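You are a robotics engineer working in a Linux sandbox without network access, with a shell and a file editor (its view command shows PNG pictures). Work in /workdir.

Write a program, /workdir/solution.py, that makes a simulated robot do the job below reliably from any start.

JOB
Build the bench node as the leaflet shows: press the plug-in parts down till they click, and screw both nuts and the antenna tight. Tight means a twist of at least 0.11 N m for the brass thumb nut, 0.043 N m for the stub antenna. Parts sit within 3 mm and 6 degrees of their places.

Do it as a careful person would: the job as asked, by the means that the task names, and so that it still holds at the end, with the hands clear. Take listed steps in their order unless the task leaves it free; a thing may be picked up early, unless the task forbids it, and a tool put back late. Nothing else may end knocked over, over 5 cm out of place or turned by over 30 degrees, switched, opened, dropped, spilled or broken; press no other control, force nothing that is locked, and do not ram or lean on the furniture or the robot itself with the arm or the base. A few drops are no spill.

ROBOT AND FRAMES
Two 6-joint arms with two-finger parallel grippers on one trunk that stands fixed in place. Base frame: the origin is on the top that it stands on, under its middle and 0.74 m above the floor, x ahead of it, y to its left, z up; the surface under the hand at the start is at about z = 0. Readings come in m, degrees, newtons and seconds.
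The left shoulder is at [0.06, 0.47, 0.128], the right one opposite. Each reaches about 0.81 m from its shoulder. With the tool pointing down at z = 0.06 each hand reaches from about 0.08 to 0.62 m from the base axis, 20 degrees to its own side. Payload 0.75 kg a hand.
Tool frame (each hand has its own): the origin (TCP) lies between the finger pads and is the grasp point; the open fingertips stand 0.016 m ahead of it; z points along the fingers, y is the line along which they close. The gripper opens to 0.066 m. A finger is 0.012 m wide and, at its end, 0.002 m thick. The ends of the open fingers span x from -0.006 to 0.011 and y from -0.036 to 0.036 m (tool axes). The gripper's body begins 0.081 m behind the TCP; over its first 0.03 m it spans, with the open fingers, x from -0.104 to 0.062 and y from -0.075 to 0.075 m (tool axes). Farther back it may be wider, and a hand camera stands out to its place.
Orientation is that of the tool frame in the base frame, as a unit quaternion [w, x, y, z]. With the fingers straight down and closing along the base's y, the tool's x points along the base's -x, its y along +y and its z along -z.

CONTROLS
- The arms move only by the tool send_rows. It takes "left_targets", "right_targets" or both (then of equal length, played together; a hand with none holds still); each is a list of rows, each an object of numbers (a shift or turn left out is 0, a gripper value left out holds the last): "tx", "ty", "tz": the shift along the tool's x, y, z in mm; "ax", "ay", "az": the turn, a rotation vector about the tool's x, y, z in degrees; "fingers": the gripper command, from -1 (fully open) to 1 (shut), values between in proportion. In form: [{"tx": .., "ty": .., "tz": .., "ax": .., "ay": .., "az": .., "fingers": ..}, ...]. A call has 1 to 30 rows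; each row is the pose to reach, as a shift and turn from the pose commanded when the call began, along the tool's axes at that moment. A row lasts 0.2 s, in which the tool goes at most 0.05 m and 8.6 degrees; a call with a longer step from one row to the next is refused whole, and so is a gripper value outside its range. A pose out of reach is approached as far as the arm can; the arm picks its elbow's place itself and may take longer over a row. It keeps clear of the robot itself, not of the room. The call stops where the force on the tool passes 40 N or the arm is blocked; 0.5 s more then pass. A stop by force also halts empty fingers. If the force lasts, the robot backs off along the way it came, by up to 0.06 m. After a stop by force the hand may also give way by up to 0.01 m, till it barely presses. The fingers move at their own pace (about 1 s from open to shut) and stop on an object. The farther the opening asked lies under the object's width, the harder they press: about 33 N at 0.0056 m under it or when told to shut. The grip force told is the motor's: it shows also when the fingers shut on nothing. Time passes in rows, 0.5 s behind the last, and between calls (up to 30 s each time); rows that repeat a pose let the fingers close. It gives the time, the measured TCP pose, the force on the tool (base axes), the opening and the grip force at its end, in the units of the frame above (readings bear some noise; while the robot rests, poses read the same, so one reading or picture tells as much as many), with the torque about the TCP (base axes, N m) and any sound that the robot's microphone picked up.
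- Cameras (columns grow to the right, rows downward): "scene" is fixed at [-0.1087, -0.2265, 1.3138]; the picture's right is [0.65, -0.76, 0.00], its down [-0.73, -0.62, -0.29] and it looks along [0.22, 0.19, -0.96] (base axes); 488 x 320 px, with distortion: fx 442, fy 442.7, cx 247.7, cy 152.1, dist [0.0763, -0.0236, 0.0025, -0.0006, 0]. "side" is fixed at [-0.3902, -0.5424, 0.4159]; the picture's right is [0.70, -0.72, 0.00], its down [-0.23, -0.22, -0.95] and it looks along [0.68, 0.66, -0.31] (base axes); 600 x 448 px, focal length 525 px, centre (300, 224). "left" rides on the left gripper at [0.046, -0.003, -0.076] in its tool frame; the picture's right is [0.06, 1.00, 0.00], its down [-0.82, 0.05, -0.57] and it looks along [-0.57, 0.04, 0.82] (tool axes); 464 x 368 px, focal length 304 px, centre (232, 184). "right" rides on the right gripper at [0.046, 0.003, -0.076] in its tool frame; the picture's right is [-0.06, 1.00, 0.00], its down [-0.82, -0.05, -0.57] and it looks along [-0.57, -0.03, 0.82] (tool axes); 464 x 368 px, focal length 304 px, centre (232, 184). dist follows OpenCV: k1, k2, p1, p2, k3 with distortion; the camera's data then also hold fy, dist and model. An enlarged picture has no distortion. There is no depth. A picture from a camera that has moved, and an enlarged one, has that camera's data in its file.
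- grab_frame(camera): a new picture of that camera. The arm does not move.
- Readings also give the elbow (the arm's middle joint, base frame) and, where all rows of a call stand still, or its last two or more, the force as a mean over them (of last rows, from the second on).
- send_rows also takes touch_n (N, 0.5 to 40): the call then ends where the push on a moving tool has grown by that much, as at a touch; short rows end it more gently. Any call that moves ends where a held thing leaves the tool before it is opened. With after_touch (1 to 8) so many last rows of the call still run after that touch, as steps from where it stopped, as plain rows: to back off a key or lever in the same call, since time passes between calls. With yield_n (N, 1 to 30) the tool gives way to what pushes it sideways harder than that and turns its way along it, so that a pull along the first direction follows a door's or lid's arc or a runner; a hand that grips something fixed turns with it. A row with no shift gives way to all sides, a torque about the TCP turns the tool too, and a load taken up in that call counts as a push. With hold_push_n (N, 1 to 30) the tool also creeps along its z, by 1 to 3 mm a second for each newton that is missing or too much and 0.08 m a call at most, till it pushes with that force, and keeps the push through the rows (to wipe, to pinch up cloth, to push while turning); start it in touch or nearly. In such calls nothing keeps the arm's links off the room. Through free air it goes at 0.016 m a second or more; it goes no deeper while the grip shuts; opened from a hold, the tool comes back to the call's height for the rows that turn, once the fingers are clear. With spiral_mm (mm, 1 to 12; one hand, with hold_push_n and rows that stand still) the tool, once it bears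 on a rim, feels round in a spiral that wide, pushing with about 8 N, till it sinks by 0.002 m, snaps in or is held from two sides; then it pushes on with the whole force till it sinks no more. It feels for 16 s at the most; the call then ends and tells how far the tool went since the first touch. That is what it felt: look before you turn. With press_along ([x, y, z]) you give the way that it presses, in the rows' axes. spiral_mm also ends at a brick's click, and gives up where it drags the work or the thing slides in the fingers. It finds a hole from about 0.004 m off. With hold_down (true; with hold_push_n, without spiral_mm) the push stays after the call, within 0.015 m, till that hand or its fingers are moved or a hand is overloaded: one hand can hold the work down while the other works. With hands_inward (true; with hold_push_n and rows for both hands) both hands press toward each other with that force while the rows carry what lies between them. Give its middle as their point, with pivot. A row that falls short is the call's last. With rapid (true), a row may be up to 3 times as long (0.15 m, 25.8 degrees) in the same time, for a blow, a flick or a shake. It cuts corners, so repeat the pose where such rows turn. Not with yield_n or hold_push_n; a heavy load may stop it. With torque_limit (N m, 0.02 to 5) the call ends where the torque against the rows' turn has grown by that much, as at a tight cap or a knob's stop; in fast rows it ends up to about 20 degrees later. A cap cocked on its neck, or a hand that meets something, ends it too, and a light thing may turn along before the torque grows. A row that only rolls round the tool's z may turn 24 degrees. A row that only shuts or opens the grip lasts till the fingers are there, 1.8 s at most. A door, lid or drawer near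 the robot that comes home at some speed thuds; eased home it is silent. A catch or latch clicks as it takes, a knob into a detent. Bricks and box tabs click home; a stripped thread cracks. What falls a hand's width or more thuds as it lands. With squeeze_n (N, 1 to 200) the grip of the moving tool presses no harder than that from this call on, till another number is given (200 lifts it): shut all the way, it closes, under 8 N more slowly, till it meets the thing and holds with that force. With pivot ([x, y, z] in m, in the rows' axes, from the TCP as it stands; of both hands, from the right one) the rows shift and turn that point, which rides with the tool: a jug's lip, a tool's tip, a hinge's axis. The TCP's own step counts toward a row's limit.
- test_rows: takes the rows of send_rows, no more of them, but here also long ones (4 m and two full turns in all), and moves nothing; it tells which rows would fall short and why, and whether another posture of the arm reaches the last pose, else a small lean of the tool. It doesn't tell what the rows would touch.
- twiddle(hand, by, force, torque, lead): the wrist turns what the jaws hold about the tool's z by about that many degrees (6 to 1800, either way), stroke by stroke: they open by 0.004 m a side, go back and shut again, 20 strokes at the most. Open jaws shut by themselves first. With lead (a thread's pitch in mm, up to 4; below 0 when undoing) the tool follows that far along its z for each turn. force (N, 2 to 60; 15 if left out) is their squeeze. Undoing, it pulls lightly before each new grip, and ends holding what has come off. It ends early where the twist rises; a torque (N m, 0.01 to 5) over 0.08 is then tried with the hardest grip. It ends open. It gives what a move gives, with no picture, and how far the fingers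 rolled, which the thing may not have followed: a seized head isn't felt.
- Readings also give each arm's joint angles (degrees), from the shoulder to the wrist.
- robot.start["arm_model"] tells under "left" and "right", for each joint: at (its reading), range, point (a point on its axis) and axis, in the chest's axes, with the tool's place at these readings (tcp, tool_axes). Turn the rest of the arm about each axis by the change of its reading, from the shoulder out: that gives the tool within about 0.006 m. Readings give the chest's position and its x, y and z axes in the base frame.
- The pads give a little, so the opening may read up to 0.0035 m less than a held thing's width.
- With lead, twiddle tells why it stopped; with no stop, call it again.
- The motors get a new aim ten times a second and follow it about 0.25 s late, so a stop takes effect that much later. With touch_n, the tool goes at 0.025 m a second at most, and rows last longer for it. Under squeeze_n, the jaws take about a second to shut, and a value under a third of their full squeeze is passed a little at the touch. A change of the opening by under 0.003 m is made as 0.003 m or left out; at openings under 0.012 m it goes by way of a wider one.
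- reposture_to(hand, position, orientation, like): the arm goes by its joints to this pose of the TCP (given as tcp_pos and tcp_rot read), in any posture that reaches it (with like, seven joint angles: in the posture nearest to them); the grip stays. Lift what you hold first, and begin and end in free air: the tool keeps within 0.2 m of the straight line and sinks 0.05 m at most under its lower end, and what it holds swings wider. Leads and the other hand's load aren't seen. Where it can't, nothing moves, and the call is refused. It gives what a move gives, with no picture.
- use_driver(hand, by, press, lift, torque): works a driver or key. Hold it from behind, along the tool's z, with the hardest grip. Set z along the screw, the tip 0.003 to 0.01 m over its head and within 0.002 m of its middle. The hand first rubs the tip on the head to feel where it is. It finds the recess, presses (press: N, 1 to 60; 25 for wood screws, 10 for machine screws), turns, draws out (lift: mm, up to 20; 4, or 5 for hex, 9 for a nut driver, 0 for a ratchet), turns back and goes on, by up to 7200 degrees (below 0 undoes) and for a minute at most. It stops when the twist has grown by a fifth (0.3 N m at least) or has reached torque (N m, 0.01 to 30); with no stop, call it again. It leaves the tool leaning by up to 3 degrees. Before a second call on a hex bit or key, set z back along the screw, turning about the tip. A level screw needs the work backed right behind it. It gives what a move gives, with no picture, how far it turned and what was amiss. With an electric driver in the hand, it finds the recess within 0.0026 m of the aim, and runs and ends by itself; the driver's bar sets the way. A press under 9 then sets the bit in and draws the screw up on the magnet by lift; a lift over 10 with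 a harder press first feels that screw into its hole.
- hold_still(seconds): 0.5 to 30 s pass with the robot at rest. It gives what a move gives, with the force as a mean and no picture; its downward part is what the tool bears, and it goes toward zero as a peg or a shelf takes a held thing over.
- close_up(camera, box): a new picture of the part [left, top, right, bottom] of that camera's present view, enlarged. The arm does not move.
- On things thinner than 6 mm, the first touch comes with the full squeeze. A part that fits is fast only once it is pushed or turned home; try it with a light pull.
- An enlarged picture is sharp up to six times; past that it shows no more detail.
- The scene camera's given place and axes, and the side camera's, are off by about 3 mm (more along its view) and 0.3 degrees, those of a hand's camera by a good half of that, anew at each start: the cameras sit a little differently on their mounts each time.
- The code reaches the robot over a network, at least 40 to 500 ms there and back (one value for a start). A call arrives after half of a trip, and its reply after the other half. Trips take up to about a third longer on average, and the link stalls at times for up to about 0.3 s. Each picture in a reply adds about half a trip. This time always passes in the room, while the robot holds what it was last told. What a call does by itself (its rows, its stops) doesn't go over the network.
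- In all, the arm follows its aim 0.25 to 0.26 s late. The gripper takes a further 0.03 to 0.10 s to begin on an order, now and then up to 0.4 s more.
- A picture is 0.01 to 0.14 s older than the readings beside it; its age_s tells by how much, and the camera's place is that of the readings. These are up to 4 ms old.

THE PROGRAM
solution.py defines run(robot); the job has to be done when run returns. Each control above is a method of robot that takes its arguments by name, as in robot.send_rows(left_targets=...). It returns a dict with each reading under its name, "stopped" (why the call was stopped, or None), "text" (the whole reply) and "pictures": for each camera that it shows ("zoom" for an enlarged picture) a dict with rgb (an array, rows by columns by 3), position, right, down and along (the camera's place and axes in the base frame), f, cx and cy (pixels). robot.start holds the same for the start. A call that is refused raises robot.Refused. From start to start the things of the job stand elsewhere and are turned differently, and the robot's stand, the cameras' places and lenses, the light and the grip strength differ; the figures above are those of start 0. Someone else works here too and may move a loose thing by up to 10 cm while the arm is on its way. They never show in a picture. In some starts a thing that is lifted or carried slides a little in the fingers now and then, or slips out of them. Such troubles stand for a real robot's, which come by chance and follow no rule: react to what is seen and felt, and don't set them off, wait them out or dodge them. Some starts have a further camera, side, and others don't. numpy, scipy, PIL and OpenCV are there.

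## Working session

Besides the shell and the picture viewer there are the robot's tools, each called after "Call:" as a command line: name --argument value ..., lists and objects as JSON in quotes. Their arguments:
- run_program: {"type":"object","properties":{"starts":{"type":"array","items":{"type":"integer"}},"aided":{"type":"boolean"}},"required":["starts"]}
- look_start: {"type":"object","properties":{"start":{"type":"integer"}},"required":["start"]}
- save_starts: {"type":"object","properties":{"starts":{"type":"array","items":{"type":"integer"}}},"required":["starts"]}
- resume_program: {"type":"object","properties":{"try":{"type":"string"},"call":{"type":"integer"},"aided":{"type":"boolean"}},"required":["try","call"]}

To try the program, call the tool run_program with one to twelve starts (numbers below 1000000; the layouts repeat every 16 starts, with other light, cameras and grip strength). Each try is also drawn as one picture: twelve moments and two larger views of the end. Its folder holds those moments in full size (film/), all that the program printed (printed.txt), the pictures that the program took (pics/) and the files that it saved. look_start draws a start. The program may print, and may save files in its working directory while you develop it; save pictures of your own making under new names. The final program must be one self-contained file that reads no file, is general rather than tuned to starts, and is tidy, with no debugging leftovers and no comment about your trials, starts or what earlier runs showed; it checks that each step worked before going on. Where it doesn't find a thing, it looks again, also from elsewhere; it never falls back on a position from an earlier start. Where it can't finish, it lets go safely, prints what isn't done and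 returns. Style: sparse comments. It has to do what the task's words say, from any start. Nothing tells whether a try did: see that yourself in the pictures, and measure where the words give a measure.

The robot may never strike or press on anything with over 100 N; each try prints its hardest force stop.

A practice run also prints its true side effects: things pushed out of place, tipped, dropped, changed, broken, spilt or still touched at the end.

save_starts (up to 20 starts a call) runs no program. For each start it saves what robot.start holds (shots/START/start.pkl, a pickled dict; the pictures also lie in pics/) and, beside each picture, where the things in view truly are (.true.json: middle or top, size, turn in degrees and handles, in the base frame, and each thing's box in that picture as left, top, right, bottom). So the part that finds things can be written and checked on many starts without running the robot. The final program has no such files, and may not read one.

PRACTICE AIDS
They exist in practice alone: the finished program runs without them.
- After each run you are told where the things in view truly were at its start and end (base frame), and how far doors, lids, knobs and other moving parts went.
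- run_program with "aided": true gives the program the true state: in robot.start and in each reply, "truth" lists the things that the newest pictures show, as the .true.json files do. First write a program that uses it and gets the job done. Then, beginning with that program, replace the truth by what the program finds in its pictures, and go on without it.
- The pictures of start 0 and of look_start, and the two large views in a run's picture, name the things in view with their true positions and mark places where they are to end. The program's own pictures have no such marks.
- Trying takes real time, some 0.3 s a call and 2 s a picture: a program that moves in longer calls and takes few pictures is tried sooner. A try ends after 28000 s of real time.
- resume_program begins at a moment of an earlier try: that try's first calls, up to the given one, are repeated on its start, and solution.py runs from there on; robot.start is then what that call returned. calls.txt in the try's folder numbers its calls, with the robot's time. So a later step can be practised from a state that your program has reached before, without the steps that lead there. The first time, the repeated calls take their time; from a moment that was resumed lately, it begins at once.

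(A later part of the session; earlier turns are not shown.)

```bash
cd /workdir && cat src/f_arm.py src/g_plan.py src/h_sight.py
```

```text
# ---------------------------------------------------------------- arms

STIFFNESS = np.radians([130.0, 280.0, 230.0, 40.0, 100.0, 12.0])
CENTRE = np.array([280.0, 0.0, 60.0])
SHOULDER, WRIST = np.eye(6)[[1, 5]]


class Trouble(Exception):
    """A move or a check went wrong; the step is taken up again."""


class Lost(Trouble):
    """A thing is not where it was."""


class Friction:
    """How far the joints trail their aims, learnt by a Kalman filter.

    Its state: the error of the commanded pose as it is reckoned, each joint's sag and each joint's dead band."""

    def __init__(self, side):
        self.side, self.state = side, np.r_[np.zeros(12), np.ones(6)]
        self.spread = np.diag(np.r_[np.zeros(6), 0.05, 0.3, 0.15, 0.1, 0.1, 0.05, 0.4, 0.2, [0.4] * 4] ** 2)
        self.doubt(4, 0.5)

    def doubt(self, mm, degrees):
        self.spread[:6], self.spread[:, :6] = 0, 0
        self.spread[:6, :6] = np.diag(np.repeat([mm, degrees], 3) ** 2)

    def model(self, q):
        reach = norm((chain(self.side, q)[1][4] - shoulder(self.side))[:2])
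        return (np.array([0, -0.0018 * reach, -0.25, 0, 0, 0]),
                np.array([0.09, 0.35 + 0.0016 * reach, 0.22, 0.12, 0.1, 0.1]))

    def lead(self, q, way):
        sag, band = self.model(q)
        return sag + self.state[6:12] + way * band * np.clip(self.state[12:], 0.3, 2.5)

    def learn(self, q, way, trailed, distance):
        """Take in a move that ended in free air. Returns the correction of the commanded pose."""
        drift = np.array([0.3, 1, 1, 0.7, 0.7, 0.3]) * (0.02 + 0.004 * distance)
        self.spread[6:12, 6:12] += np.diag(drift ** 2)
        H = np.c_[-np.linalg.pinv(jacobian(self.side, q, CENTRE)), np.eye(6), np.diag(way * self.model(q)[1])][way != 0]
        noise = np.diag(np.array([0.07, 0.13, 0.13, 0.11, 0.13, 0.11])[way != 0] ** 2) * (1 + min(distance, 20) / 10)
        gain = self.spread @ H.T @ np.linalg.inv(H @ self.spread @ H.T + noise)
        self.state += gain @ np.clip(trailed - self.lead(q, way), -1.5, 1.5)[way != 0]
        self.spread -= gain @ H @ self.spread
        error, self.state[:6] = self.state[:6].copy(), 0
        return pose(rot(error[3:]), CENTRE + error[:3]) @ shift(*-CENTRE)


class Arm:
    """One arm and its camera. Poses are true ones: the joints' readings corrected by their offsets."""

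    def __init__(self, robot, side):
        self.robot, self.side = robot, side
        self.offsets, self.lean, self.friction, self.clicks = np.zeros(6), np.zeros(3), Friction(side), 0
        self.read(robot.start)
        self.sent = chain(side, self.q)[0]
        self.camera = robot.start["pictures"][side]
        u, _, vt = np.linalg.svd(np.c_[self.camera["right"], self.camera["down"], self.camera["along"]])
        self.eye = inv(self.sent) @ pose(u @ vt, np.array(self.camera["position"]) * 1000)
        self.bench, self.load, self.hold = COLOUR[0], None, None

    def read(self, reply):
        """The joint readings are coarse; the tool's reading refines them."""
        w, x, y, z = reply[self.side + "_tcp_rot"]
        told = pose(Rotation.from_quat([x, y, z, w]).as_matrix(), np.array(reply[self.side + "_tcp_pos"]) * 1000)
        q = np.delete(reply[self.side + "_joint angles"], 2) * np.where(JOINT_AXES[:, 1], 1, -SIDE[self.side])
        T, weight = chain(self.side, q)[0], np.repeat([1 / 0.12, 1 / 0.05], 3)
        J = jacobian(self.side, q, T[:3, 3]) * weight[:, None]
        miss = np.r_[told[:3, 3] - T[:3, 3], rotvec(told @ inv(T))] * weight
        self.q = q + np.linalg.solve(J.T @ J + np.eye(6) / 0.03 ** 2, J.T @ miss)
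        self.width = reply[self.side + "_grip_width"] * 1000
        self.force = np.array(reply.get(self.side + "_mean force", reply[self.side + "_force"]))  #D
        self.twist = -np.dot(reply[self.side + "_wrist_torque"], T[:3, 2])
        self.clicks += "snap" in reply.get("text", "")
        self.reply = reply

    def pose_at(self, q):
        return chain(self.side, q + self.offsets)[0]

    @property
    def pose(self):
        return self.pose_at(self.q)

    @property
    def aim(self):
        aim = solve_joints(self.side, self.sent)
        return self.q if np.isnan(aim).any() else aim

    @property
    def grip(self):
        return Grip(inv(self.hold), None, self.width + 1, WIDEST, 0.0)

    def joints(self, T):
        return solve_joints(self.side, T) - self.offsets

    def room(self, T):
        return joint_room(self.side, self.joints(T)).min(-1)

    def lose_track(self, mm, degrees):
        self.sent = chain(self.side, self.q)[0]
        self.friction.doubt(mm, degrees)

    def send(self, aims, opening=None, turn_rate=7.8, **options):
        """Play joint aims as rows. Returns the replies' text."""
        poses, text = [], ""
        for aim in aims:
            last, T = poses[-1] if poses else self.sent, chain(self.side, aim)[0]
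            n = int(np.ceil(max(np.array(gap(last, T)) / (44, turn_rate)) + 1e-6))
            poses += [blend(last, T, (i + 1) / n) for i in range(n)]
        for first in range(0, len(poses), 30):
            rows = [inv(self.sent) @ T for T in poses[first:first + 30]]
            rows = [dict(zip(("tx", "ty", "tz", "ax", "ay", "az"), map(float, np.r_[D[:3, 3], rotvec(D)]))) for D in rows]
            if opening is not None:
                rows = [dict(row, fingers=float(np.clip(1 - 2 * opening / WIDEST, -1, 1))) for row in rows]
            self.read(self.robot.send_rows(**{self.side + "_targets": rows}, **options))
            self.sent, text = poses[first:first + 30][-1], text + self.reply["text"]
            if self.reply["stopped"] or "out of reach" in self.reply["text"]:
                self.lose_track(4, 0.5)
                raise Trouble(self.reply["stopped"] or "a pose was out of reach")
        return text

    def follow(self, path, opening=None, free=True, wiggle=0.0):
        """Go along joint postures, leading each joint by as much as its friction holds it back.

        A wiggle of the last joint at the end brings the others closer to their aims."""
        if np.isnan(path).any():
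            raise Trouble("a pose was out of reach")
        start = q = self.q
        aim, way, aims = self.aim, np.zeros(6), []
        before = path[-2] if len(path) > 1 else q
        ease = (0.55, 0.85) if np.abs(path[-1] - before).max() > 0.6 else ()
        for goal in [*path[:-1], *(before + share * (path[-1] - before) for share in ease), path[-1]]:
            going = np.abs(goal - q) > 0.035
            way = np.where(going, np.sign(goal - q), way)
            slack = q + self.friction.lead(q, 0.6 * way)
            if not aims and (slack[1] - aim[1]) * way[1] > 0.3:
                aims.append(np.where((slack - aim) * way > 0, slack, aim))
            q = np.where(going, goal, q)
            aim = np.where(way != 0, q + self.friction.lead(q, way), aim)
            aims.append(aim)
        if wiggle:
            aims[-1:] = [aim + WRIST * wiggle * share for share in (1, -1, 0.5, 0)]
            way[5] = 0
        text = self.send(aims + aims[-1:], opening)
        if free and way.any():
            self.sent = self.friction.learn(self.q, way, aim - self.q, np.abs(self.q - start).max()) @ self.sent
        trace(self, start, path[-1], way)  #D
        return text

    def line(self, T, stride=12.0):
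        here = self.pose
        n = int(np.ceil(max(np.array(gap(here, T)) / (stride, 6.0)) + 1e-6))
        return self.joints(np.array([blend(here, T, (i + 1) / n) for i in range(n)]))

    def move(self, T, stride=12.0, opening=None, free=True):
        return self.follow(self.line(T, stride), opening, free)

    def miss(self, T, point=PAD):
        return apply(T, point) - apply(self.pose, point)

    def lever(self, point):
        """How a point on the tool moves for one degree of each joint."""
        return jacobian(self.side, self.q + self.offsets, apply(self.pose, point))[:3]

    def poise(self, T, point, within, tries=10):
        """Hover just over T, where a dip of the shoulder alone brings the point to its place.

        The joints stick and slip, so only the first three correct, and only as far as is needed."""
        for n in range(tries):
            J, miss = self.lever(point), self.miss(T, point)
            height, aside = -miss[2], miss - J[:, 1] * miss[2] / J[2, 1]
            askew = gap(self.pose, self.pose_at(self.joints(T) + SHOULDER * height / J[2, 1]))[1]
            note("   poise", n, aside[:2], height, askew)  #D
            if askew > 0.7 + 0.05 * n or norm(aside) > 3.5:
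                self.follow([self.joints(T) + SHOULDER * 3.5 / J[2, 1]], wiggle=1.5)
            elif 0.6 < height < 5 and norm(aside) < within * (1 + 0.1 * n):
                return
            else:
                step = np.linalg.solve(J[:, :3], aside)
                step *= norm(J[:2, :3], axis=0) * np.abs(step) > 0.55 * within
                then = height + J[2, 2] * step[2]
                step[1] = 0 if 1.3 < then < 4.7 else (3.2 - then) / J[2, 1]
                self.follow([self.q + np.r_[step, 0, 0, 0]], wiggle=1.5)

    def dip(self, depth, point=PAD, free=False):
        """Lower a point on the tool by the shoulder alone."""
        step, n = SHOULDER * -depth / self.lever(point)[2, 1], int(abs(depth) / 2) + 1
        return self.follow([self.q + step * (i + 1) / n for i in range(n)], free=free, wiggle=0.9)

    def roll(self, to):
        """Turn the last joint alone. Returns the twist that it then bears."""
        aim = self.aim
        shares = np.linspace(0, 1, int(abs(to - aim[5]) / 91) + 2)[1:]
        self.send([aim + WRIST * (to - aim[5]) * share for share in (*shares, 1)], None, 23.0)
        return self.twist

    def fingers(self, opening, **options):
        return self.send([self.aim], opening, **options)

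    def let_go(self, play):
        self.load.T, self.load = self.pose @ self.hold, None
        self.fingers(min(self.width + 2 + 2 * play, WIDEST))

    def push(self, force, point, rows=4):
        """Press down at a point on the tool with the joints' springs, so that no force goes sideways."""
        give = np.degrees(self.lever(point)[2]) / 1000 * -force / STIFFNESS
        start, goal = self.aim, self.q + self.friction.lead(self.q, 0.5 * np.sign(give) * SHOULDER) + give
        return self.send([start + (goal - start) * min((i + 1) / rows, 1) for i in range(rows + 2)])

    def snap(self, box):
        """A picture of a part of the camera's view, with the joints' readings and the opening that go with it."""
        return self.robot.close_up(camera=self.side, box=[float(v) for v in box])["pictures"]["zoom"], self.q, self.width

    def view(self, picture, q, width):
        tool = self.pose_at(q)
        load = moved(self.load.kind.solids, self.hold) if self.load else []
        view = View(picture, tool @ self.eye, self.bench, moved(finger_solids(width) + load, tool))
        self.bench = view.bench
        return view

    def box_round(self, points, margin):
        """The part of the camera's view that shows the points and a margin round them."""
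        seen = apply(inv(self.pose @ self.eye), points)
        depth, size = np.maximum(seen[:, 2:], 20), np.array(self.camera["rgb"].shape[1::-1])
        at = seen[:, :2] / depth * self.camera["f"] + (self.camera["cx"], self.camera["cy"])
        low, high = (np.clip(f(at + sign * margin * self.camera["f"] / depth, axis=0), 0, size)
                     for f, sign in ((np.min, -1), (np.max, 1)))
        span = size * np.clip(((high - low) / size).max(), 0.17, 1)
        corner = np.clip((low + high - span) / 2, 0, size - span)
        return np.r_[corner, corner + span]

    def look(self, points, margin):
        return self.view(*self.snap(self.box_round(points, margin)))

    def panorama(self):
        """The camera's whole view at twice the size."""
        w, h = np.array(self.camera["rgb"].shape[1::-1]) / 2
        tiles = [[self.snap((x, y, x + w, y + h))[0] for x in (0, w)] for y in (0, h)]
        rgb = np.vstack([np.hstack([tile["rgb"] for tile in row]) for row in tiles])
        return self.view(dict(tiles[0][0], rgb=rgb), self.q, self.width)


# ---------------------------------------------------------------- planning

GRID, GRID_SIZE = np.array([-150.0, -750.0]), (900, 1500)
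BACK, LIFT, PLAY = 45.0, 40.0, 3.5


class Thing:
    def __init__(self, kind, T=None):
        self.kind, self.T, self.seated = kind, T, False

    @property
    def middle(self):
        return apply(self.T, self.kind.middle)

    def solids(self):
        return moved(self.kind.solids, self.T)

    def hull(self):
        return apply(self.T, self.kind.hull)


def paint_on(grid, points, value):
    polygon = cv2.convexHull(np.round((points[:, :2] - GRID)[:, ::-1] * 16).astype(np.int32))
    cv2.fillConvexPoly(grid, polygon, float(value), cv2.LINE_8, 4)


def fixtures():
    """Heights of what stands round the work: the robot's pole and arm bases, the leaflets and the bins."""
    x, y = np.ogrid[:GRID_SIZE[0], :GRID_SIZE[1]]
    x, y = x + GRID[0], y + GRID[1]
    heights = np.clip((x - 488) * 1.9, 0, 270) + 0 * y
    heights = np.maximum(heights, np.where((x > 488) & (y > 60), 85, 0))
    heights = np.maximum(heights, np.where(y < -470, np.clip((x - 440) * 1.9, 0, 270), 0))
    for middle, radius, height in (((0, 0), 52, 50), ((0, 0), 40, 110), ((-25, 0), 45, 600), ((60, 470), 110, 12),
                                   ((60, -470), 110, 12), ((60, 470), 75, 400), ((60, -470), 75, 400)):
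        heights = np.maximum(heights, np.where(np.hypot(x - middle[0], y - middle[1]) < radius, height, 0))
    return heights.astype(np.float32)


class Relief:
    """Heights over the bench on a 1 mm grid, widened a little for the fingers and more for the rest of the hand."""

    def __init__(self, ground, things):
        heights = np.zeros(GRID_SIZE, np.float32)
        for solid in sorted((s for thing in things for s in thing.solids()), key=lambda s: s.corners[:, 2].max()):
            paint_on(heights, solid.corners, solid.corners[:, 2].max())
        self.heights = np.maximum(heights, ground)
        self.near = cv2.dilate(self.heights, cv2.getStructuringElement(cv2.MORPH_CROSS, (3, 3)))
        self.far = cv2.dilate(self.heights, np.ones((25, 25)))

    @staticmethod
    def at(grid, points):
        cell = np.clip(np.round(points[..., :2] - GRID).astype(np.int32), 0, np.array(GRID_SIZE) - 1)
        return grid[cell[..., 0], cell[..., 1]]

    def over(self, grid, poses, points):
        """The least height of the points over the grid, for each pose."""
        P = (points @ poses[..., :3, :3].swapaxes(-1, -2) + poses[..., None, :3, 3]).astype(np.float32)
        return (P[..., 2] - self.at(grid, P)).min(-1)

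    def clearance(self, poses, width, load=()):
        points = np.concatenate([BODY, finger_points(width)[::3], np.reshape(load, (-1, 3))])
        return self.over(self.far, poses, points)


def lean_of(poses):
    return np.degrees(np.arccos(np.clip(-poses[..., 2, 2], -1, 1)))


def grip_costs(arm, relief, kind, grips, poses, rise=LIFT, care=1.0, play=PLAY, slack=0.0):
    """For each pose of a thing and each grip: what taking or leaving it there costs, and the tool's pose for that.

    slack eases the margins, for a grip that has already been taken."""
    G = np.array([grip.G for grip in grips])
    tools = np.asarray(poses)[:, None, None] @ kind.symmetry[None, None] @ G[None, :, None]
    costs = np.full(tools.shape[:3], np.inf)
    n, g, s = np.nonzero((tools[..., 2, 2] < -np.cos(np.radians(61 + 4 * slack))) & (np.abs(tools[..., 2, 1]) < 0.45))
    T = tools[n, g, s]
    q = arm.joints(T)
    room = np.min([joint_room(arm.side, v) for v in (q, arm.joints(T @ shift(z=-BACK)), arm.joints(shift(z=rise) @ T))], 0)
    cost = (np.array([grip.cost for grip in grips])[g] + care * ((lean_of(T) / 45) ** 2 + np.maximum(1.6 - q[:, 2] / 30, 0) ** 2)
            + 0.3 * np.square(np.maximum(1 - room / (5, 10, 15, 20, 20, 30), 0)).sum(1) + 0.1 * (q[:, 3] / 90) ** 2)
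    widths = np.array([grip.width for grip in grips])[g]
    for width in set(widths):
        k = np.flatnonzero((widths == width) & (room.min(1) > 1 - slack / 2))
        fingers = np.r_[finger_points(min(width + 2 * play, WIDEST)), finger_points(width)[:36]]
        for part in np.array_split(k, len(k) // 1500 + 1):
            body = relief.over(relief.far, T[part], BODY)
            tips = relief.over(relief.near, T[part], fingers)
            extra = 0.03 * np.maximum(15 - body, 0) + 0.15 * np.maximum(2.5 - tips, 0)
            costs[n[part], g[part], s[part]] = np.where((tips > 0.9 - slack) & (body > 5 - slack), cost[part] + extra, np.inf)
    return costs, tools


def route(arm, relief, goal, width):
    """Joint postures that take the hand and its load over everything to the goal."""
    load = apply(arm.hold, arm.load.kind.hull) if arm.load else ()
    ends, hub, best = [arm.pose, goal], np.array([270.0, 240.0 * SIDE[arm.side], 0.0]), (-np.inf, None)
    for level, pull in ((0, 0), (70, 0), (100, 0), (130, 0), (100, 40), (130, 40), (130, 90), (180, 90), (180, 160)):
        ways = [shift(*(unit((hub - T[:3, 3]) * (1, 1, 0)) * pull + Z * max(level - T[2, 3], 0))) @ T for T in ends]
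        stops = [arm.q, *arm.joints(np.array(ways)), arm.joints(goal)]
        if np.isnan(stops).any() or (level and arm.room(np.array(ways)).min() < 0):
            continue
        legs = []
        for a, b in zip(stops, stops[1:]):
            n = int(np.ceil(max(np.abs(b - a) / (4.5, 4.5, 5.5, 7, 7, 7.2)) - 0.02))
            legs.append([a + (b - a) * (i + 1) / n for i in range(n)])
        poses = np.array([arm.pose_at(q) for q in [stops[1]] + legs[1]])
        clear = relief.clearance(poses, width, load).min()
        if clear > best[0] + 1:
            best = clear, sum(legs, [])
        if clear > 14:
            break
    if best[0] < 0:
        raise Trouble("no clear way for the " + arm.side + " arm")
    return best[1] or [arm.q]


ATTITUDES = np.array([turn(Z * yaw) @ pose(DOWN) @ turn(Y * pitch) @ turn(X * side) for yaw in range(0, 360, 20)
                      for pitch in (-30, -15, 0, 12, 24, 36, 50) for side in (-30, -15, 0, 15, 30)])


def viewpoints(arm, relief, point, distances, spot=(0, -0.2)):
    """Clear poses from which the camera has the point at that spot of its picture, with the lines of sight."""
    poses = np.repeat(ATTITUDES, len(distances), 0)
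    rays = poses[:, :3, :3] @ arm.eye[:3, :3] @ unit(np.r_[spot, 1.0])
    sights = rays * np.tile(distances, len(ATTITUDES))[:, None]
    poses[:, :3, 3] = point - sights - poses[:, :3, :3] @ arm.eye[:3, 3]
    good = np.flatnonzero((arm.room(poses) > 3) & (rays[:, 2] < -0.5))
    good = good[relief.clearance(poses[good], WIDEST) > 25]
    return poses[good], sights[good]


def best_viewpoint(arm, relief, point, distance, bearing=-Z):
    poses, sights = viewpoints(arm, relief, point, distance * np.array([0.8, 1, 1.3, 1.7]))
    if not len(poses):
        return None, np.inf
    cost = (np.degrees(np.arccos(np.clip(unit(sights) @ unit(bearing), -1, 1))) / 12 + np.abs(poses[:, 2, 1])
            + 3 * np.abs(np.log(norm(sights, axis=1) / distance)) + np.abs(arm.joints(poses) - arm.q).max(1) / 80)
    return poses[cost.argmin()], cost.min()


def free_spots(relief, anchors, radius):
    """Near each anchor, the place with the most bare bench round it."""
    room = cv2.distanceTransform((relief.heights[::5, ::5] < 0.5).astype(np.uint8), cv2.DIST_L2, 5) * 5
    places = np.stack(np.indices(room.shape), -1) * 5.0 + GRID
    merit = np.where(room > radius + 10, np.minimum(room, radius + 55), -np.inf)
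    return [places[np.unravel_index((merit - 0.35 * norm(places - a, axis=-1)).argmax(), room.shape)] for a in anchors]


def stages(relief, kind):
    """Poses in which a thing may be put down to be taken anew, with their costs."""
    anchors = [(240, 0), (310, 0), (270, -120), (270, 120), (300, -260), (300, 260)]
    found = []
    for x, y in {tuple(spot) for spot in free_spots(relief, np.array(anchors), kind.radius)}:
        for R, cost in kind.lies:
            for yaw in (0,) if kind.round and abs(R[2, 2]) > 0.99 else range(0, 360, 30):
                if cost is not None:
                    found.append((kind.resting(rot(Z * yaw) @ R, x, y), cost))
    return np.array([T for T, _ in found]), np.array([cost for _, cost in found])


def site_costs(arms, poses):
    """How awkward the work on the node is, for each pose of the chassis: the tool has to stand upright over it."""
    places = np.array([(x, y, z) for x, y in STUDS + ((-45, 20), (44, -15), (44, 13)) for z in (45, 115)])
    tools = np.tile(pose(DOWN), (len(poses), len(places), 1, 1))
    tools[..., :3, 3] = places @ poses[:, :3, :3].swapaxes(1, 2) + poses[:, None, :3, 3]
    costs = []
    for arm in arms:
        q = arm.joints(tools)
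        room = joint_room(arm.side, q)[..., :5]
        cost = np.square(np.maximum(1 - room / (9, 10, 15, 20, 20), 0)).sum(-1) + np.maximum(2.2 - q[..., 2] / 30, 0) ** 2
        costs.append(np.where(room.min(-1) > 1.5, cost, np.inf).reshape(len(poses), -1, 2).max(2))
    return np.min(costs, 0).mean(1)


def sites(arms, relief, chassis):
    """Free places for the chassis, the best first, and their costs."""
    room = cv2.distanceTransform((relief.heights < 0.5).astype(np.uint8), cv2.DIST_L2, 5)
    poses = np.array([shift(x, y) @ spin for spin in spins(24) for x in range(110, 421, 15) for y in range(-360, 361, 15)])
    footprint = np.array([(x, y, 0) for x in np.linspace(-68, 68, 11) for y in np.linspace(-40, 40, 7)])
    spare = relief.over(-room, poses, footprint)
    poses, spare = poses[spare > 10], spare[spare > 10]
    turned = np.abs(wrap(np.degrees(np.arctan2(poses[:, 1, 0], poses[:, 0, 0])) - heading(chassis.T[:3, 0])))
    costs = (site_costs(arms, poses) + np.maximum(1 - spare / 35, 0) + turned / 200
             + norm(poses[:, :2, 3] - chassis.T[:2, 3], axis=1) / 300)
    best = np.argsort(costs)[:300]
    return poses[best], costs[best]


def plan_carry(arms, relief, thing, direct, shunned):
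    """The arm, the grip and the tool's pose that begin the cheapest way to the goal, and the stage it ends at, if any.

    direct holds the cost of reaching the goal for each arm and grip."""
    kind, hop = thing.kind, 1.2
    start = [grip_costs(arm, relief, kind, kind.grips, [thing.T]) for arm in arms]
    for arm, tool in shunned:
        costs, tools = start[arms.index(arm)]
        costs += 2.0 * ((tools[..., :3, :3] * tool[:3, :3]).sum((-1, -2)) > 2.9)
    take, leave = np.array([costs[0].min(1) for costs, _ in start]), direct
    if (take + leave).min() > hop + 0.5:
        poses, extra = stages(relief, kind)
        stage = np.stack([grip_costs(arm, relief, kind, kind.grips, poses)[0].min(2) for arm in arms], 1)
        extra = extra + hop + norm(poses[:, :2, 3] - thing.T[:2, 3], axis=1) / 1000
        for _ in range(4):
            onward = stage + ((stage + leave).min((1, 2)) + extra)[:, None, None]
            leave = np.minimum(direct, onward.min(0))
    if not np.isfinite((take + leave).min()):
        raise Trouble("no grip takes the " + kind.name + " to its place")
    a, g = np.unravel_index((take + leave).argmin(), take.shape)
    tool = start[a][1][0, g, start[a][0][0, g].argmin()]
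    note("plan", kind.name, arms[a].side, "final", direct[a, g] <= leave[a, g], "cost", take[a, g], leave[a, g], "lean", lean_of(tool), "w", kind.grips[g].width)  #D
    return arms[a], kind.grips[g], tool, None if direct[a, g] <= leave[a, g] else poses[onward[:, a, g].argmin()]


# ---------------------------------------------------------------- calibration

TIP = shift(z=16)
OFFSET_DOUBT = np.array([1.5, 1.0, 1.0, 4.0, 4.0, 4.0, 0.2, 0.2, 0.1])


def calibrate_eye(arm):
    """Find the camera's true place on the hand from the open fingertips in its picture."""
    picture, _, width = arm.snap(np.tile(arm.camera["rgb"].shape[1::-1], 2) * (0.2, 0.1, 0.8, 0.7))
    found = fit([View(picture, arm.eye, arm.bench)], moved(finger_solids(width), inv(TIP)), TIP,
                (24, 16, 10, 6, 4, 3, 3), loose=(2, 2, 3, 0.2, 0.2, 0.2))
    note("eye", arm.side, found.support, found.T[:3, 3] - TIP[:3, 3], rotvec(found.T))  #D
    if found.support > 0.4:
        arm.eye, arm.lean = TIP @ inv(found.T) @ arm.eye, np.zeros(3)
    return found.support > 0.4


def adjust_offsets(arms, sightings, board):
    """Joint offsets, turns of the cameras about the fingertips and a level pose of the board that fit all sightings."""
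    stiff = np.diag(1 / np.r_[OFFSET_DOUBT, OFFSET_DOUBT, 1e3, 1e3, 1e3] ** 2)
    slack = np.diag(np.square([0.3, 0.3, 0.4, 0.25, 0.25, 0.06]))
    for width in (1e5, 1e4, 300, 40, 15, 15):
        H, misfits = stiff.copy(), []
        g = -stiff @ np.r_[arms[0].offsets, arms[0].lean, arms[1].offsets, arms[1].lean, 0, 0, 0]
        for arm, q, seen, spread in sightings:
            tool = arm.pose_at(q)
            T, tip = tool @ arm.eye @ seen, tool @ TIP
            miss = np.r_[board[:3, 3] - T[:3, 3], rotvec(board @ inv(T))]
            J, k = np.zeros((6, 21)), 9 * arms.index(arm)
            J[:, k:k + 6], J[:, 18:] = jacobian(arm.side, q + arm.offsets, T[:3, 3]), -np.eye(6)[:, [0, 1, 5]]
            J[:, k + 6:k + 9] = np.r_[np.radians(np.cross(tip[:3, :3].T, T[:3, 3] - tip[:3, 3])).T, tip[:3, :3]]
            W = np.linalg.inv(spread + slack)
            misfits.append(miss @ W @ miss)
            W /= 1 + misfits[-1] / width
            H, g = H + J.T @ W @ J, g + J.T @ W @ miss
        step = np.linalg.solve(H, g)
        for arm, own in zip(arms, step[:18].reshape(2, 9)):
            arm.offsets, arm.lean = arm.offsets + own[:6], arm.lean + own[6:]
            arm.eye = TIP @ turn(own[6:]) @ inv(TIP) @ arm.eye
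        board = shift(*step[18:20]) @ board @ turn(Z * step[20])
    return board, np.array(misfits)
```

```bash
cd /workdir && cat src/i_bench.py src/j_fitting.py src/k_job.py
```

```text
# ---------------------------------------------------------------- the bench

ON_BENCH = (6, 6, 1.5, 0.7, 0.7, 8)
CELLS = np.array([(x, y, 0.0) for x in range(30, 481, 25) for y in range(-470, 341, 25)])


def outlooks(arm, relief):
    """Poses high over the bench, and which of its cells each of them shows well."""
    view = View(arm.camera, arm.eye, arm.bench, finger_solids(WIDEST))
    free = cv2.erode(view.free(), np.ones((35, 35)), borderValue=0) > 0
    found = [viewpoints(arm, relief, np.array([x, y * SIDE[arm.side], 0.0]), np.array([360.0]))
             for x in (140, 260, 380) for y in (-60, 80, 220, 360)]
    poses = np.concatenate([poses[unit(sights)[:, 2] < -0.9] for poses, sights in found]).astype(np.float32)
    at = np.clip(view.project((CELLS - poses[:, None, :3, 3]) @ poses[:, :3, :3]), 0, view.size - 1).astype(int)
    rays = CELLS - (poses @ arm.eye)[:, None, :3, 3]
    return poses.astype(float), free[at[..., 1], at[..., 0]] & (norm(rays, axis=2) < np.minimum(-1.27 * rays[..., 2], 470))


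class Bench:
    """What is known of the things, and the moving and looking that keeps it true."""

    def __init__(self, robot):
        self.arms = [Arm(robot, "right"), Arm(robot, "left")]
        self.ground, self.working = np.maximum(fixtures(), 60), None
        self.things = [Thing(kind) for kind in [CHASSIS, REST, REST, PEGS] + [step.kind for step in STEPS]]
        self.the(CHASSIS).seated = True

    def the(self, kind):
        return next(thing for thing in self.things if thing.kind is kind)

    def standing(self, *but):
        held = [arm.load for arm in self.arms]
        return [thing for thing in self.things if thing.T is not None and thing not in but and thing not in held]

    def relief(self, *but):
        return Relief(self.ground, self.standing(*but))

    def round_about(self, thing):
        """Solids that may hide parts of the thing."""
        near = [t for t in self.standing(thing) if norm(t.middle - thing.middle) < t.kind.radius + thing.kind.radius + 15]
        return sum([t.solids() for t in near], [])

    def place(self, thing, T):
        """Set a thing's pose; the node moves as one."""
        D = T @ np.linalg.inv(thing.T)
        for other in [t for t in self.things if t.seated] if thing.seated else [thing]:
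            other.T = D @ other.T

    def park(self, arm):
        home = pose(rot(Z * -20 * SIDE[arm.side]) @ DOWN, (300, 440 * SIDE[arm.side], 200))
        arm.follow(route(arm, self.relief(), home, WIDEST), None if arm.load else WIDEST)

    def travel(self, arm, T):
        if self.working is not arm:
            self.park(self.arms[self.arms[0] is arm])
            self.working = arm
        arm.follow(route(arm, self.relief(), T, arm.width if arm.load else WIDEST), None if arm.load else WIDEST)

    def sweep(self, wanted):
        """Views from above, each of the most that is wanted and still unseen."""
        relief, wanted = self.relief(), wanted * (Relief.at(fixtures(), CELLS) == 0)
        choices = [(arm, *outlooks(arm, relief)) for arm in self.arms if not arm.load]
        for _ in range(10):
            gains = [shown @ wanted * ((1 if arm is self.working else 0.6) - np.abs(arm.joints(poses) - arm.q).max(1) / 1000)
                     for arm, poses, shown in choices]
            a = np.argmax([gain.max() for gain in gains])
            (arm, poses, shown), n = choices[a], gains[a].argmax()
            if shown[n] @ wanted < 1.5:
                return
            self.travel(arm, poses[n])
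            note("sweep", arm.side, shown[n] @ wanted, wanted.sum())  #D
            wanted = wanted * ~shown[n]
            yield arm.panorama()

    def calibrate(self):
        """Learn the joints' offsets and the cameras' places from looks at the computer board."""
        board, sightings, centre = self.the(COMPUTER), [], shift(*COMPUTER.middle)
        for arm in self.arms:
            own = []
            for n in range(10):
                poses, sights = viewpoints(arm, self.relief(), board.middle, np.array([230, 330, 440]))
                q = arm.joints(poses)
                novelty = np.min([norm((q - seen) * (1.5, 2, 1.5, 1, 1.3, 0.5), axis=1) for seen in own], 0) if own else 0
                self.travel(arm, poses[(novelty - 0.15 * np.abs(q - arm.q).max(1) - 80 * unit(sights)[:, 2]).argmax()])
                if n == 0:
                    calibrate_eye(arm)
                count = sum(s[0] is arm for s in sightings)
                view = arm.look(board.hull(), 45 if count < 2 else 14)
                found = search(view, COMPUTER, [board.T @ turn(Z * a) for a in ((-8, 0, 8) if count < 2 else (0,))],
                               50 if count < 2 else 15, (30, 30, 30, 8, 8, 8))
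                found = refine([view], COMPUTER, found.T, 1.5, (30, 30, 30, 8, 8, 8))
                show(view, COMPUTER, found, "cal")  #D
                own.append(arm.q)
                if found.support > 0.55:
                    sightings.append((arm, arm.q, inv(view.T) @ found.T @ centre, found.spread))
                    middle, misfits = adjust_offsets(self.arms, sightings, board.T @ centre)
                    board.T = middle @ inv(centre)
                    note("cal", arm.side, arm.offsets, board.T[:3, 3], misfits)  #D
                    if count == 5:
                        break

    def match(self, view, thing, doubt):
        """Correct a loose thing's pose from a view; tells whether the view shows it there."""
        found = locate(view, thing.kind, thing.T, doubt, ON_BENCH, self.round_about(thing), thing.T)
        if found.support > 0.6 and found.length > 15:
            self.place(thing, found.T)
        return found.support > 0.6

    def match_node(self, view, doubt):
        """The same for the node as a whole, which stands level on the bench."""
        chassis = self.the(CHASSIS)
        node = Kind("node", "metal", moved([s for t in self.things if t.seated for s in t.solids()], inv(chassis.T)))
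        level = pose(rot(Z * heading(chassis.T[:3, 0])), (*chassis.T[:2, 3], 0))
        keep_node(self, view)  #D
        found = locate(view, node, chassis.T, doubt, (doubt, doubt, 0.8, 0.3, 0.3, doubt / 2), (), level)
        if found.support > 0.58 and found.length > 60:
            self.place(chassis, found.T)
        return found.support > 0.58 and found.length > 60

    def match_hold(self, view, arm, doubt):
        """Correct where the load sits in the fingers, which let it slide along the pads and turn between them."""
        kind, tool, best = arm.load.kind, arm.pose, Fit(None)
        view.blockers, blockers = view.blockers[:4], view.blockers
        slides = [shift(*(PAD + (x, 0, z))) @ turn(Y * a) @ shift(*-PAD) for a in (0, -9, 9) for z in (0, 4) for x in (0, -4, 4)]
        for slide in slides:
            found = refine([view], kind, tool @ slide @ arm.hold, doubt, (doubt, 0.3, doubt * 0.6, 0.7, 2 * doubt, 0.7), axes=tool)
            best, doubt = max(best, found, key=lambda f: f.support), 2.5
            if best.support > 0.7:
                break
        show(view, kind, best, "hold", (), tool @ arm.hold, tool)  #D
        if best.support > 0.5:
            arm.hold = inv(tool) @ best.T
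        arm.load.T = tool @ arm.hold
        view.blockers = blockers[:4] + arm.load.solids()
        return best.support > 0.5

    def check(self, arm, thing, doubt):
        return self.match(arm.look(thing.hull(), doubt + 3), thing, doubt)

    def check_hold(self, arm, doubt=1.5):
        return self.match_hold(arm.look(apply(arm.pose @ arm.hold, arm.load.kind.hull), 6), arm, doubt)

    def check_node(self, arm, doubt):
        """One picture for the node and for the load, if there is one."""
        points = self.the(CHASSIS).hull()
        view = arm.look(np.r_[points, apply(arm.pose @ arm.hold, arm.load.kind.hull)] if arm.load else points, doubt + 3)
        if arm.load:
            self.match_hold(view, arm, 1)
        return self.match_node(view, doubt)


# ---------------------------------------------------------------- fitting a part

TIPS, ROLL = np.array([3.5, 0.0, 16.0]), 170.0


class Fitting:
    """A held part's way from over its seat to being fast in it."""

    def __init__(self, bench, arm, step, tool):
        self.bench, self.arm, self.step, self.thing = bench, arm, step, arm.load
        self.base, self.board = bench.the(step.base), step.kind in LEVELS
        self.turned, self.clicks = inv(self.seat) @ tool @ arm.hold, arm.clicks

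    @property
    def clicked(self):
        return self.arm.clicks > self.clicks

    @property
    def seat(self):
        return self.base.T @ self.step.seat

    @property
    def foot(self):
        """Where the part first meets its seat, in the tool's frame."""
        return apply(self.arm.hold @ inv(self.turned), self.step.foot)

    @property
    def offset(self):
        return apply(inv(self.seat) @ self.arm.pose, self.foot) - self.step.foot

    def tool(self, height, aside=(0, 0)):
        return self.seat @ shift(*aside, height) @ self.turned @ inv(self.arm.hold)

    def approach(self):
        """Look at the seat past the part. A board hides the node, which was looked at before taking it."""
        arm, bench, depth = self.arm, self.bench, self.step.depth
        if not self.board:
            eye, load = pose(self.tool(0)[:3, :3]) @ arm.eye, apply(arm.hold, self.thing.kind.hull)
            ray = eye[:3, :3] @ unit(np.array([0, -0.36, 1]))
            ways = np.array([pose(self.tool(0)[:3, :3], apply(self.seat, Z * depth) - ray * distance - eye[:3, 3])
                             for distance in (135, 150, 125, 170, 190)] + [self.tool(depth + 25)])
            good = (arm.room(ways) > 0) & (bench.relief().clearance(ways, arm.width, load) > 4)
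            bench.travel(arm, ways[good.argmax() if good.any() else -1])
            if not bench.check_node(arm, 8):
                raise Lost(self.base)
        bench.travel(arm, self.tool(depth + 20))
        arm.move(self.tool(depth + 6), 6)

    def look(self):
        return self.bench.check_hold(self.arm, 1) if self.board else self.bench.check_node(self.arm, 2.5)

    def enter(self):
        """Touch down lightly, each time where the opening is likeliest, till the part sinks in."""
        arm, depth = self.arm, self.step.depth
        spots = np.stack(np.meshgrid(*[np.arange(-3, 3.1, 0.25)] * 2), -1)
        belief, enough = (1 + norm(spots, axis=2) ** 2) ** -2.5, self.step.give / 2
        self.look()
        for _ in range(9):
            aside = spots.reshape(-1, 2)[cv2.GaussianBlur(belief, (0, 0), 2.5).argmax()]
            arm.poise(self.tool(depth, aside), self.foot, 0.4)
            note("hover", aside, self.offset - Z * depth, rotvec(arm.pose @ inv(self.tool(0))), arm.force)  #D
            for _ in range(3):
                arm.dip(min(self.offset[2] - depth + 3.3, 4.5), self.foot)
                note("dip", self.offset - Z * depth, arm.force)  #D
                if self.offset[2] < depth - enough - 0.7:
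                    break
            self.look()
            note("dipped", self.offset - Z * depth, arm.force)  #D
            if self.offset[2] < depth - enough:
                return
            belief *= np.where(norm(spots - self.offset[:2], axis=2) < 0.9, 0.2, 1)
            arm.dip(self.offset[2] - depth - 4.5, self.foot, free=True)
        raise Trouble("the " + self.thing.kind.name + " found no way into its seat")

    def lower(self):
        end = max(self.step.drop, 2.5)
        for height in np.linspace(self.offset[2], end, int(self.offset[2] / 12) + 2)[1:] if self.offset[2] > 7 else ():
            self.arm.move(self.tool(height), 3, free=False)
            note("down", height, self.offset, self.arm.force)  #D
            if self.offset[2] > height + 3:
                break
        if not self.step.drop:
            self.arm.dip(min(self.offset[2], 3) + 1.5, self.foot)
        note("lowered", self.offset, self.arm.force)  #D

    def press(self, point, forces):
        """Press harder and harder till it clicks."""
        for force in forces:
            if not self.clicked:
                self.arm.push(force, point)
                note("push", force, self.offset, self.arm.force)  #D
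        self.arm.push(0, point)

    def tamp(self, top):
        """Press on the part with the shut fingertips."""
        arm = self.arm
        tool = pose(swing(arm.pose[:3, 2], -Z) @ arm.pose[:3, :3], apply(self.seat, top)) @ shift(*-TIPS)
        arm.move(shift(z=12) @ tool, opening=0)
        arm.poise(shift(z=2) @ tool, TIPS, 1.0, 5)
        arm.dip(2 - arm.miss(tool, TIPS)[2], TIPS)
        self.press(TIPS, (15, 24, 31, 35))
        arm.move(arm.pose @ shift(z=-BACK), 8)

    def leave(self):
        self.arm.let_go(2)
        self.thing.T, self.thing.seated = self.seat @ self.turned, True
        self.arm.move(self.arm.pose @ shift(z=-BACK), 8)
        self.arm.fingers(WIDEST)

    def height(self, guess):
        """How high over its seat the part is seen, or None."""
        bench, thing = self.bench, self.thing
        view = self.arm.look(np.r_[bench.the(CHASSIS).hull(), thing.hull()], 4)
        view.blockers, fingers = view.blockers + thing.solids(), view.blockers
        thing.seated = False
        seen = bench.match_node(view, 3)
        view.blockers, thing.seated = fingers, True
        if seen:
            found = max((refine([view], thing.kind, self.seat @ shift(z=z) @ self.turned, 1.5, (0.3, 0.3, 3, 1, 1, 1), bench.round_about(thing))
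                         for z in (guess, guess + 2.5)), key=lambda f: f.support)
            show(view, thing.kind, found, "height", bench.round_about(thing), self.seat @ self.turned, self.seat)  #D
            if found.support > 0.5:
                thing.T = found.T
                return apply(inv(self.seat) @ found.T @ inv(self.turned), np.zeros(3))[2]

    def stroke(self, idle):
        """Turn as far as the wrist goes, in small steps once the twist rises; tells whether the part is tight.

        idle gathers the twists of free turning, which are mostly the joint's own friction."""
        arm, goal, strained = self.arm, max(1.4 * self.step.twist, 0.1), 0
        arm.push(5, self.foot)
        twist = 0.0
        while arm.aim[5] < ROLL - 1 and strained < 12:
            idle.append(arm.roll(min(arm.aim[5] + (6 if twist > 0.045 else 23), ROLL)))
            twist = idle[-1] - np.median(idle)
            if twist > 0.065:
                if not strained:
                    arm.push(12, self.foot)
                strained += 1
                twist = np.mean([arm.roll(arm.aim[5]) for _ in range(3)]) - np.median(idle)
            note("  turn", arm.q[5], "lag", arm.aim[5] - arm.q[5], "raw", f"{idle[-1]:.3f}", "net", f"{twist:.3f}", self.offset, arm.width)  #D
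            if twist > goal + EXTRA * (self.step.kind is ANTENNA):
                break
        arm.push(0, self.foot)
        return twist > goal

    def regrip(self, height):
        arm = self.arm
        point = self.thing.kind.grips[0].point
        goal = pose(swing(arm.pose[:3, 2], -self.seat[:3, 2]) @ arm.pose[:3, :3], apply(self.seat, point + Z * height)) @ shift(*-AXLE)
        miss = arm.miss(goal, AXLE)
        note("regrip", height, miss)  #D
        if norm(miss[:2]) > 1.2 or abs(miss[2]) > 2:
            arm.poise(goal, AXLE, 0.6, 6)
            miss = arm.miss(goal, AXLE)
        if miss[2] < -0.8:
            arm.dip(-miss[2], AXLE)
        note("  miss", arm.miss(goal, AXLE))  #D
        arm.fingers(0)
        arm.load, arm.hold = self.thing, inv(arm.pose) @ self.seat @ shift(z=height) @ self.turned

    def screw(self):
        idle, height = [0.04] * 5, self.step.depth - self.step.give
        for _ in range(16):
            if self.stroke(idle):
                return
            self.arm.let_go(3)
            self.arm.roll(-ROLL)
            height = self.height(height - 1)
            if height is None:
                raise Lost(self.base)
            self.regrip(height)

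    def run(self):
        self.approach()
        self.enter()
        if self.step.twist:
            self.screw()
        else:
            self.lower()
            if self.step.forces:
                self.press(self.foot if not self.board else apply(self.arm.hold, (-15, 0, 0)), self.step.forces)
        self.leave()
        note("left at", self.height(0))  #D
        if self.step.forces is CLICK and not self.clicked:
            self.tamp(Z * self.thing.kind.hull[:, 2].max())
        if self.step.kind is CONTROLLER:  #D
            self.tamp((-16, 23, 0))  #D


# ---------------------------------------------------------------- the job

class Job(Bench):
    def pick(self, arm, thing, grip, tool):
        G = inv(thing.T) @ tool
        self.travel(arm, tool @ shift(z=-BACK))
        if not self.check(arm, thing, 12):
            raise Lost(thing)
        relief = self.relief(thing)
        opening = next((w for w in np.minimum(grip.width + np.array([20, 13]), grip.widest)
                        if relief.over(relief.near, thing.T @ G, finger_points(w + 2)) > 0.5), grip.width + 2 * PLAY)
        arm.move(thing.T @ G @ shift(z=-16), opening=opening)
        self.check(arm, thing, 2)
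        arm.move(shift(z=4) @ thing.T @ G, 6)
        arm.poise(thing.T @ G, PAD, 0.7, 7)
        for _ in range(3):
            if arm.miss(thing.T @ G)[2] < -0.7:
                arm.dip(-arm.miss(thing.T @ G)[2] - 0.2)
        note("pick miss", arm.miss(thing.T @ G), "force", arm.force)  #D
        arm.fingers(0)
        note("gripped", thing.kind.name, arm.width, grip.width, arm.reply[arm.side + "_gripper_force"], "force", arm.force, "moved", arm.miss(thing.T @ G))  #D
        if abs(arm.width + 1.5 - grip.width) > 4:
            raise Trouble("the fingers missed the " + thing.kind.name)
        hold, point = inv(arm.pose) @ thing.T, apply(G @ inv(grip.G), grip.point)
        R = swing(hold[:3, :3] @ G[:3, 1], Y) @ hold[:3, :3]
        arm.load, arm.hold = thing, pose(R, apply(hold, point) * (1, 0, 1) - R @ point)
        arm.move(shift(z=LIFT) @ arm.pose, 8)
        self.check_hold(arm)

    def put(self, arm, poses, extra=0.0):
        """Put the load down in the best of the given poses."""
        thing = arm.load
        costs, tools = grip_costs(arm, self.relief(), thing.kind, [arm.grip], poses, slack=2.0)
        costs = costs + np.reshape(extra, (-1, 1, 1))
        if not np.isfinite(costs.min()):
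            raise Trouble("the " + thing.kind.name + " can't be put down there")
        goal = tools.reshape(-1, 4, 4)[costs.argmin()] @ arm.hold
        self.travel(arm, shift(z=LIFT) @ goal @ inv(arm.hold))
        self.check_hold(arm)
        tool = goal @ inv(arm.hold)
        arm.move(shift(z=6) @ tool, free=False)
        for _ in range(6):
            height = -arm.miss(tool)[2]
            arm.dip(min(max(height, 0) + 1.5, 5))
            note("put", arm.miss(tool), arm.force)  #D
            if height + arm.miss(tool)[2] < 0.5 * min(max(height, 0) + 1.5, 5):
                break
        arm.let_go(PLAY)
        thing.T = shift(*-arm.miss(tool)[:2]) @ goal
        arm.move(arm.pose @ shift(z=-BACK), 8)
        arm.fingers(WIDEST)
        if not self.check(arm, thing, 8):
            raise Lost(thing)

    def shift_chassis(self):
        """Move the chassis if the arms can't work on it where it stands."""
        chassis = self.the(CHASSIS)
        relief = self.relief(chassis)
        poses, extra = sites(self.arms, relief, chassis)
        leave = np.array([(grip_costs(arm, relief, CHASSIS, CHASSIS.grips, poses)[0][..., 0] + 3 * extra[:, None]).min(0)
                          for arm in self.arms])
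        arm, grip, tool, stage = plan_carry(self.arms, relief, chassis, leave - leave.min(), [])
        self.pick(arm, chassis, grip, tool)
        self.put(arm, *(([stage], 0) if stage is not None else (poses, 3 * extra)))

    def seat_costs(self, arm, step, relief, grips, slack=0.0):
        goal = self.the(step.base).T @ step.seat
        costs, tools = grip_costs(arm, relief, step.kind, grips, [shift(z=step.drop) @ goal], step.depth + 25, 4.0, 2.0, slack)
        tools = shift(z=-step.drop) @ tools
        if step.twist:
            costs += np.nan_to_num(np.abs(arm.joints(tools)[..., 5] + 150) / 200)
            costs[lean_of(tools) > 4] = np.inf
        return costs[0], tools[0]

    def carry(self, step, shunned):
        """Take the part to its seat or to a stage on the way there; tells whether it is seated."""
        thing = next(thing for thing in self.things if thing.kind is step.kind and not thing.seated)
        relief = self.relief(thing)
        ends = [self.seat_costs(arm, step, relief, step.kind.grips) for arm in self.arms]
        arm, grip, tool, stage = plan_carry(self.arms, relief, thing, np.array([costs.min(1) for costs, _ in ends]), shunned)
        if stage is None and step.kind in LEVELS:
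            costs, tools = (table[step.kind.grips.index(grip)] for table in ends[self.arms.index(arm)])
            for height, doubt in ((60, 10), (12, 6)):
                if arm.room(shift(z=step.depth + height) @ tools[costs.argmin()]) < 0:
                    continue
                self.travel(arm, shift(z=step.depth + height) @ tools[costs.argmin()])
                if not self.check_node(arm, doubt):
                    raise Lost(self.the(CHASSIS))
        self.pick(arm, thing, grip, tool)
        if stage is not None:
            self.put(arm, [stage])
            return False
        costs, tools = self.seat_costs(arm, step, self.relief(), [arm.grip], 2.2)
        if not np.isfinite(costs.min()):
            raise Trouble("the " + thing.kind.name + " sits badly in the fingers")
        Fitting(self, arm, step, tools[0, costs.argmin()]).run()
        return True

    def do(self, step):
        for _ in range(6):
            try:
                if step is STEPS[0] and site_costs(self.arms, self.the(CHASSIS).T[None])[0] > 1.2:
                    self.shift_chassis()
                elif self.carry(step, []):
                    return True
            except Lost as lost:
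                relocate(self, lost.args[0])
```

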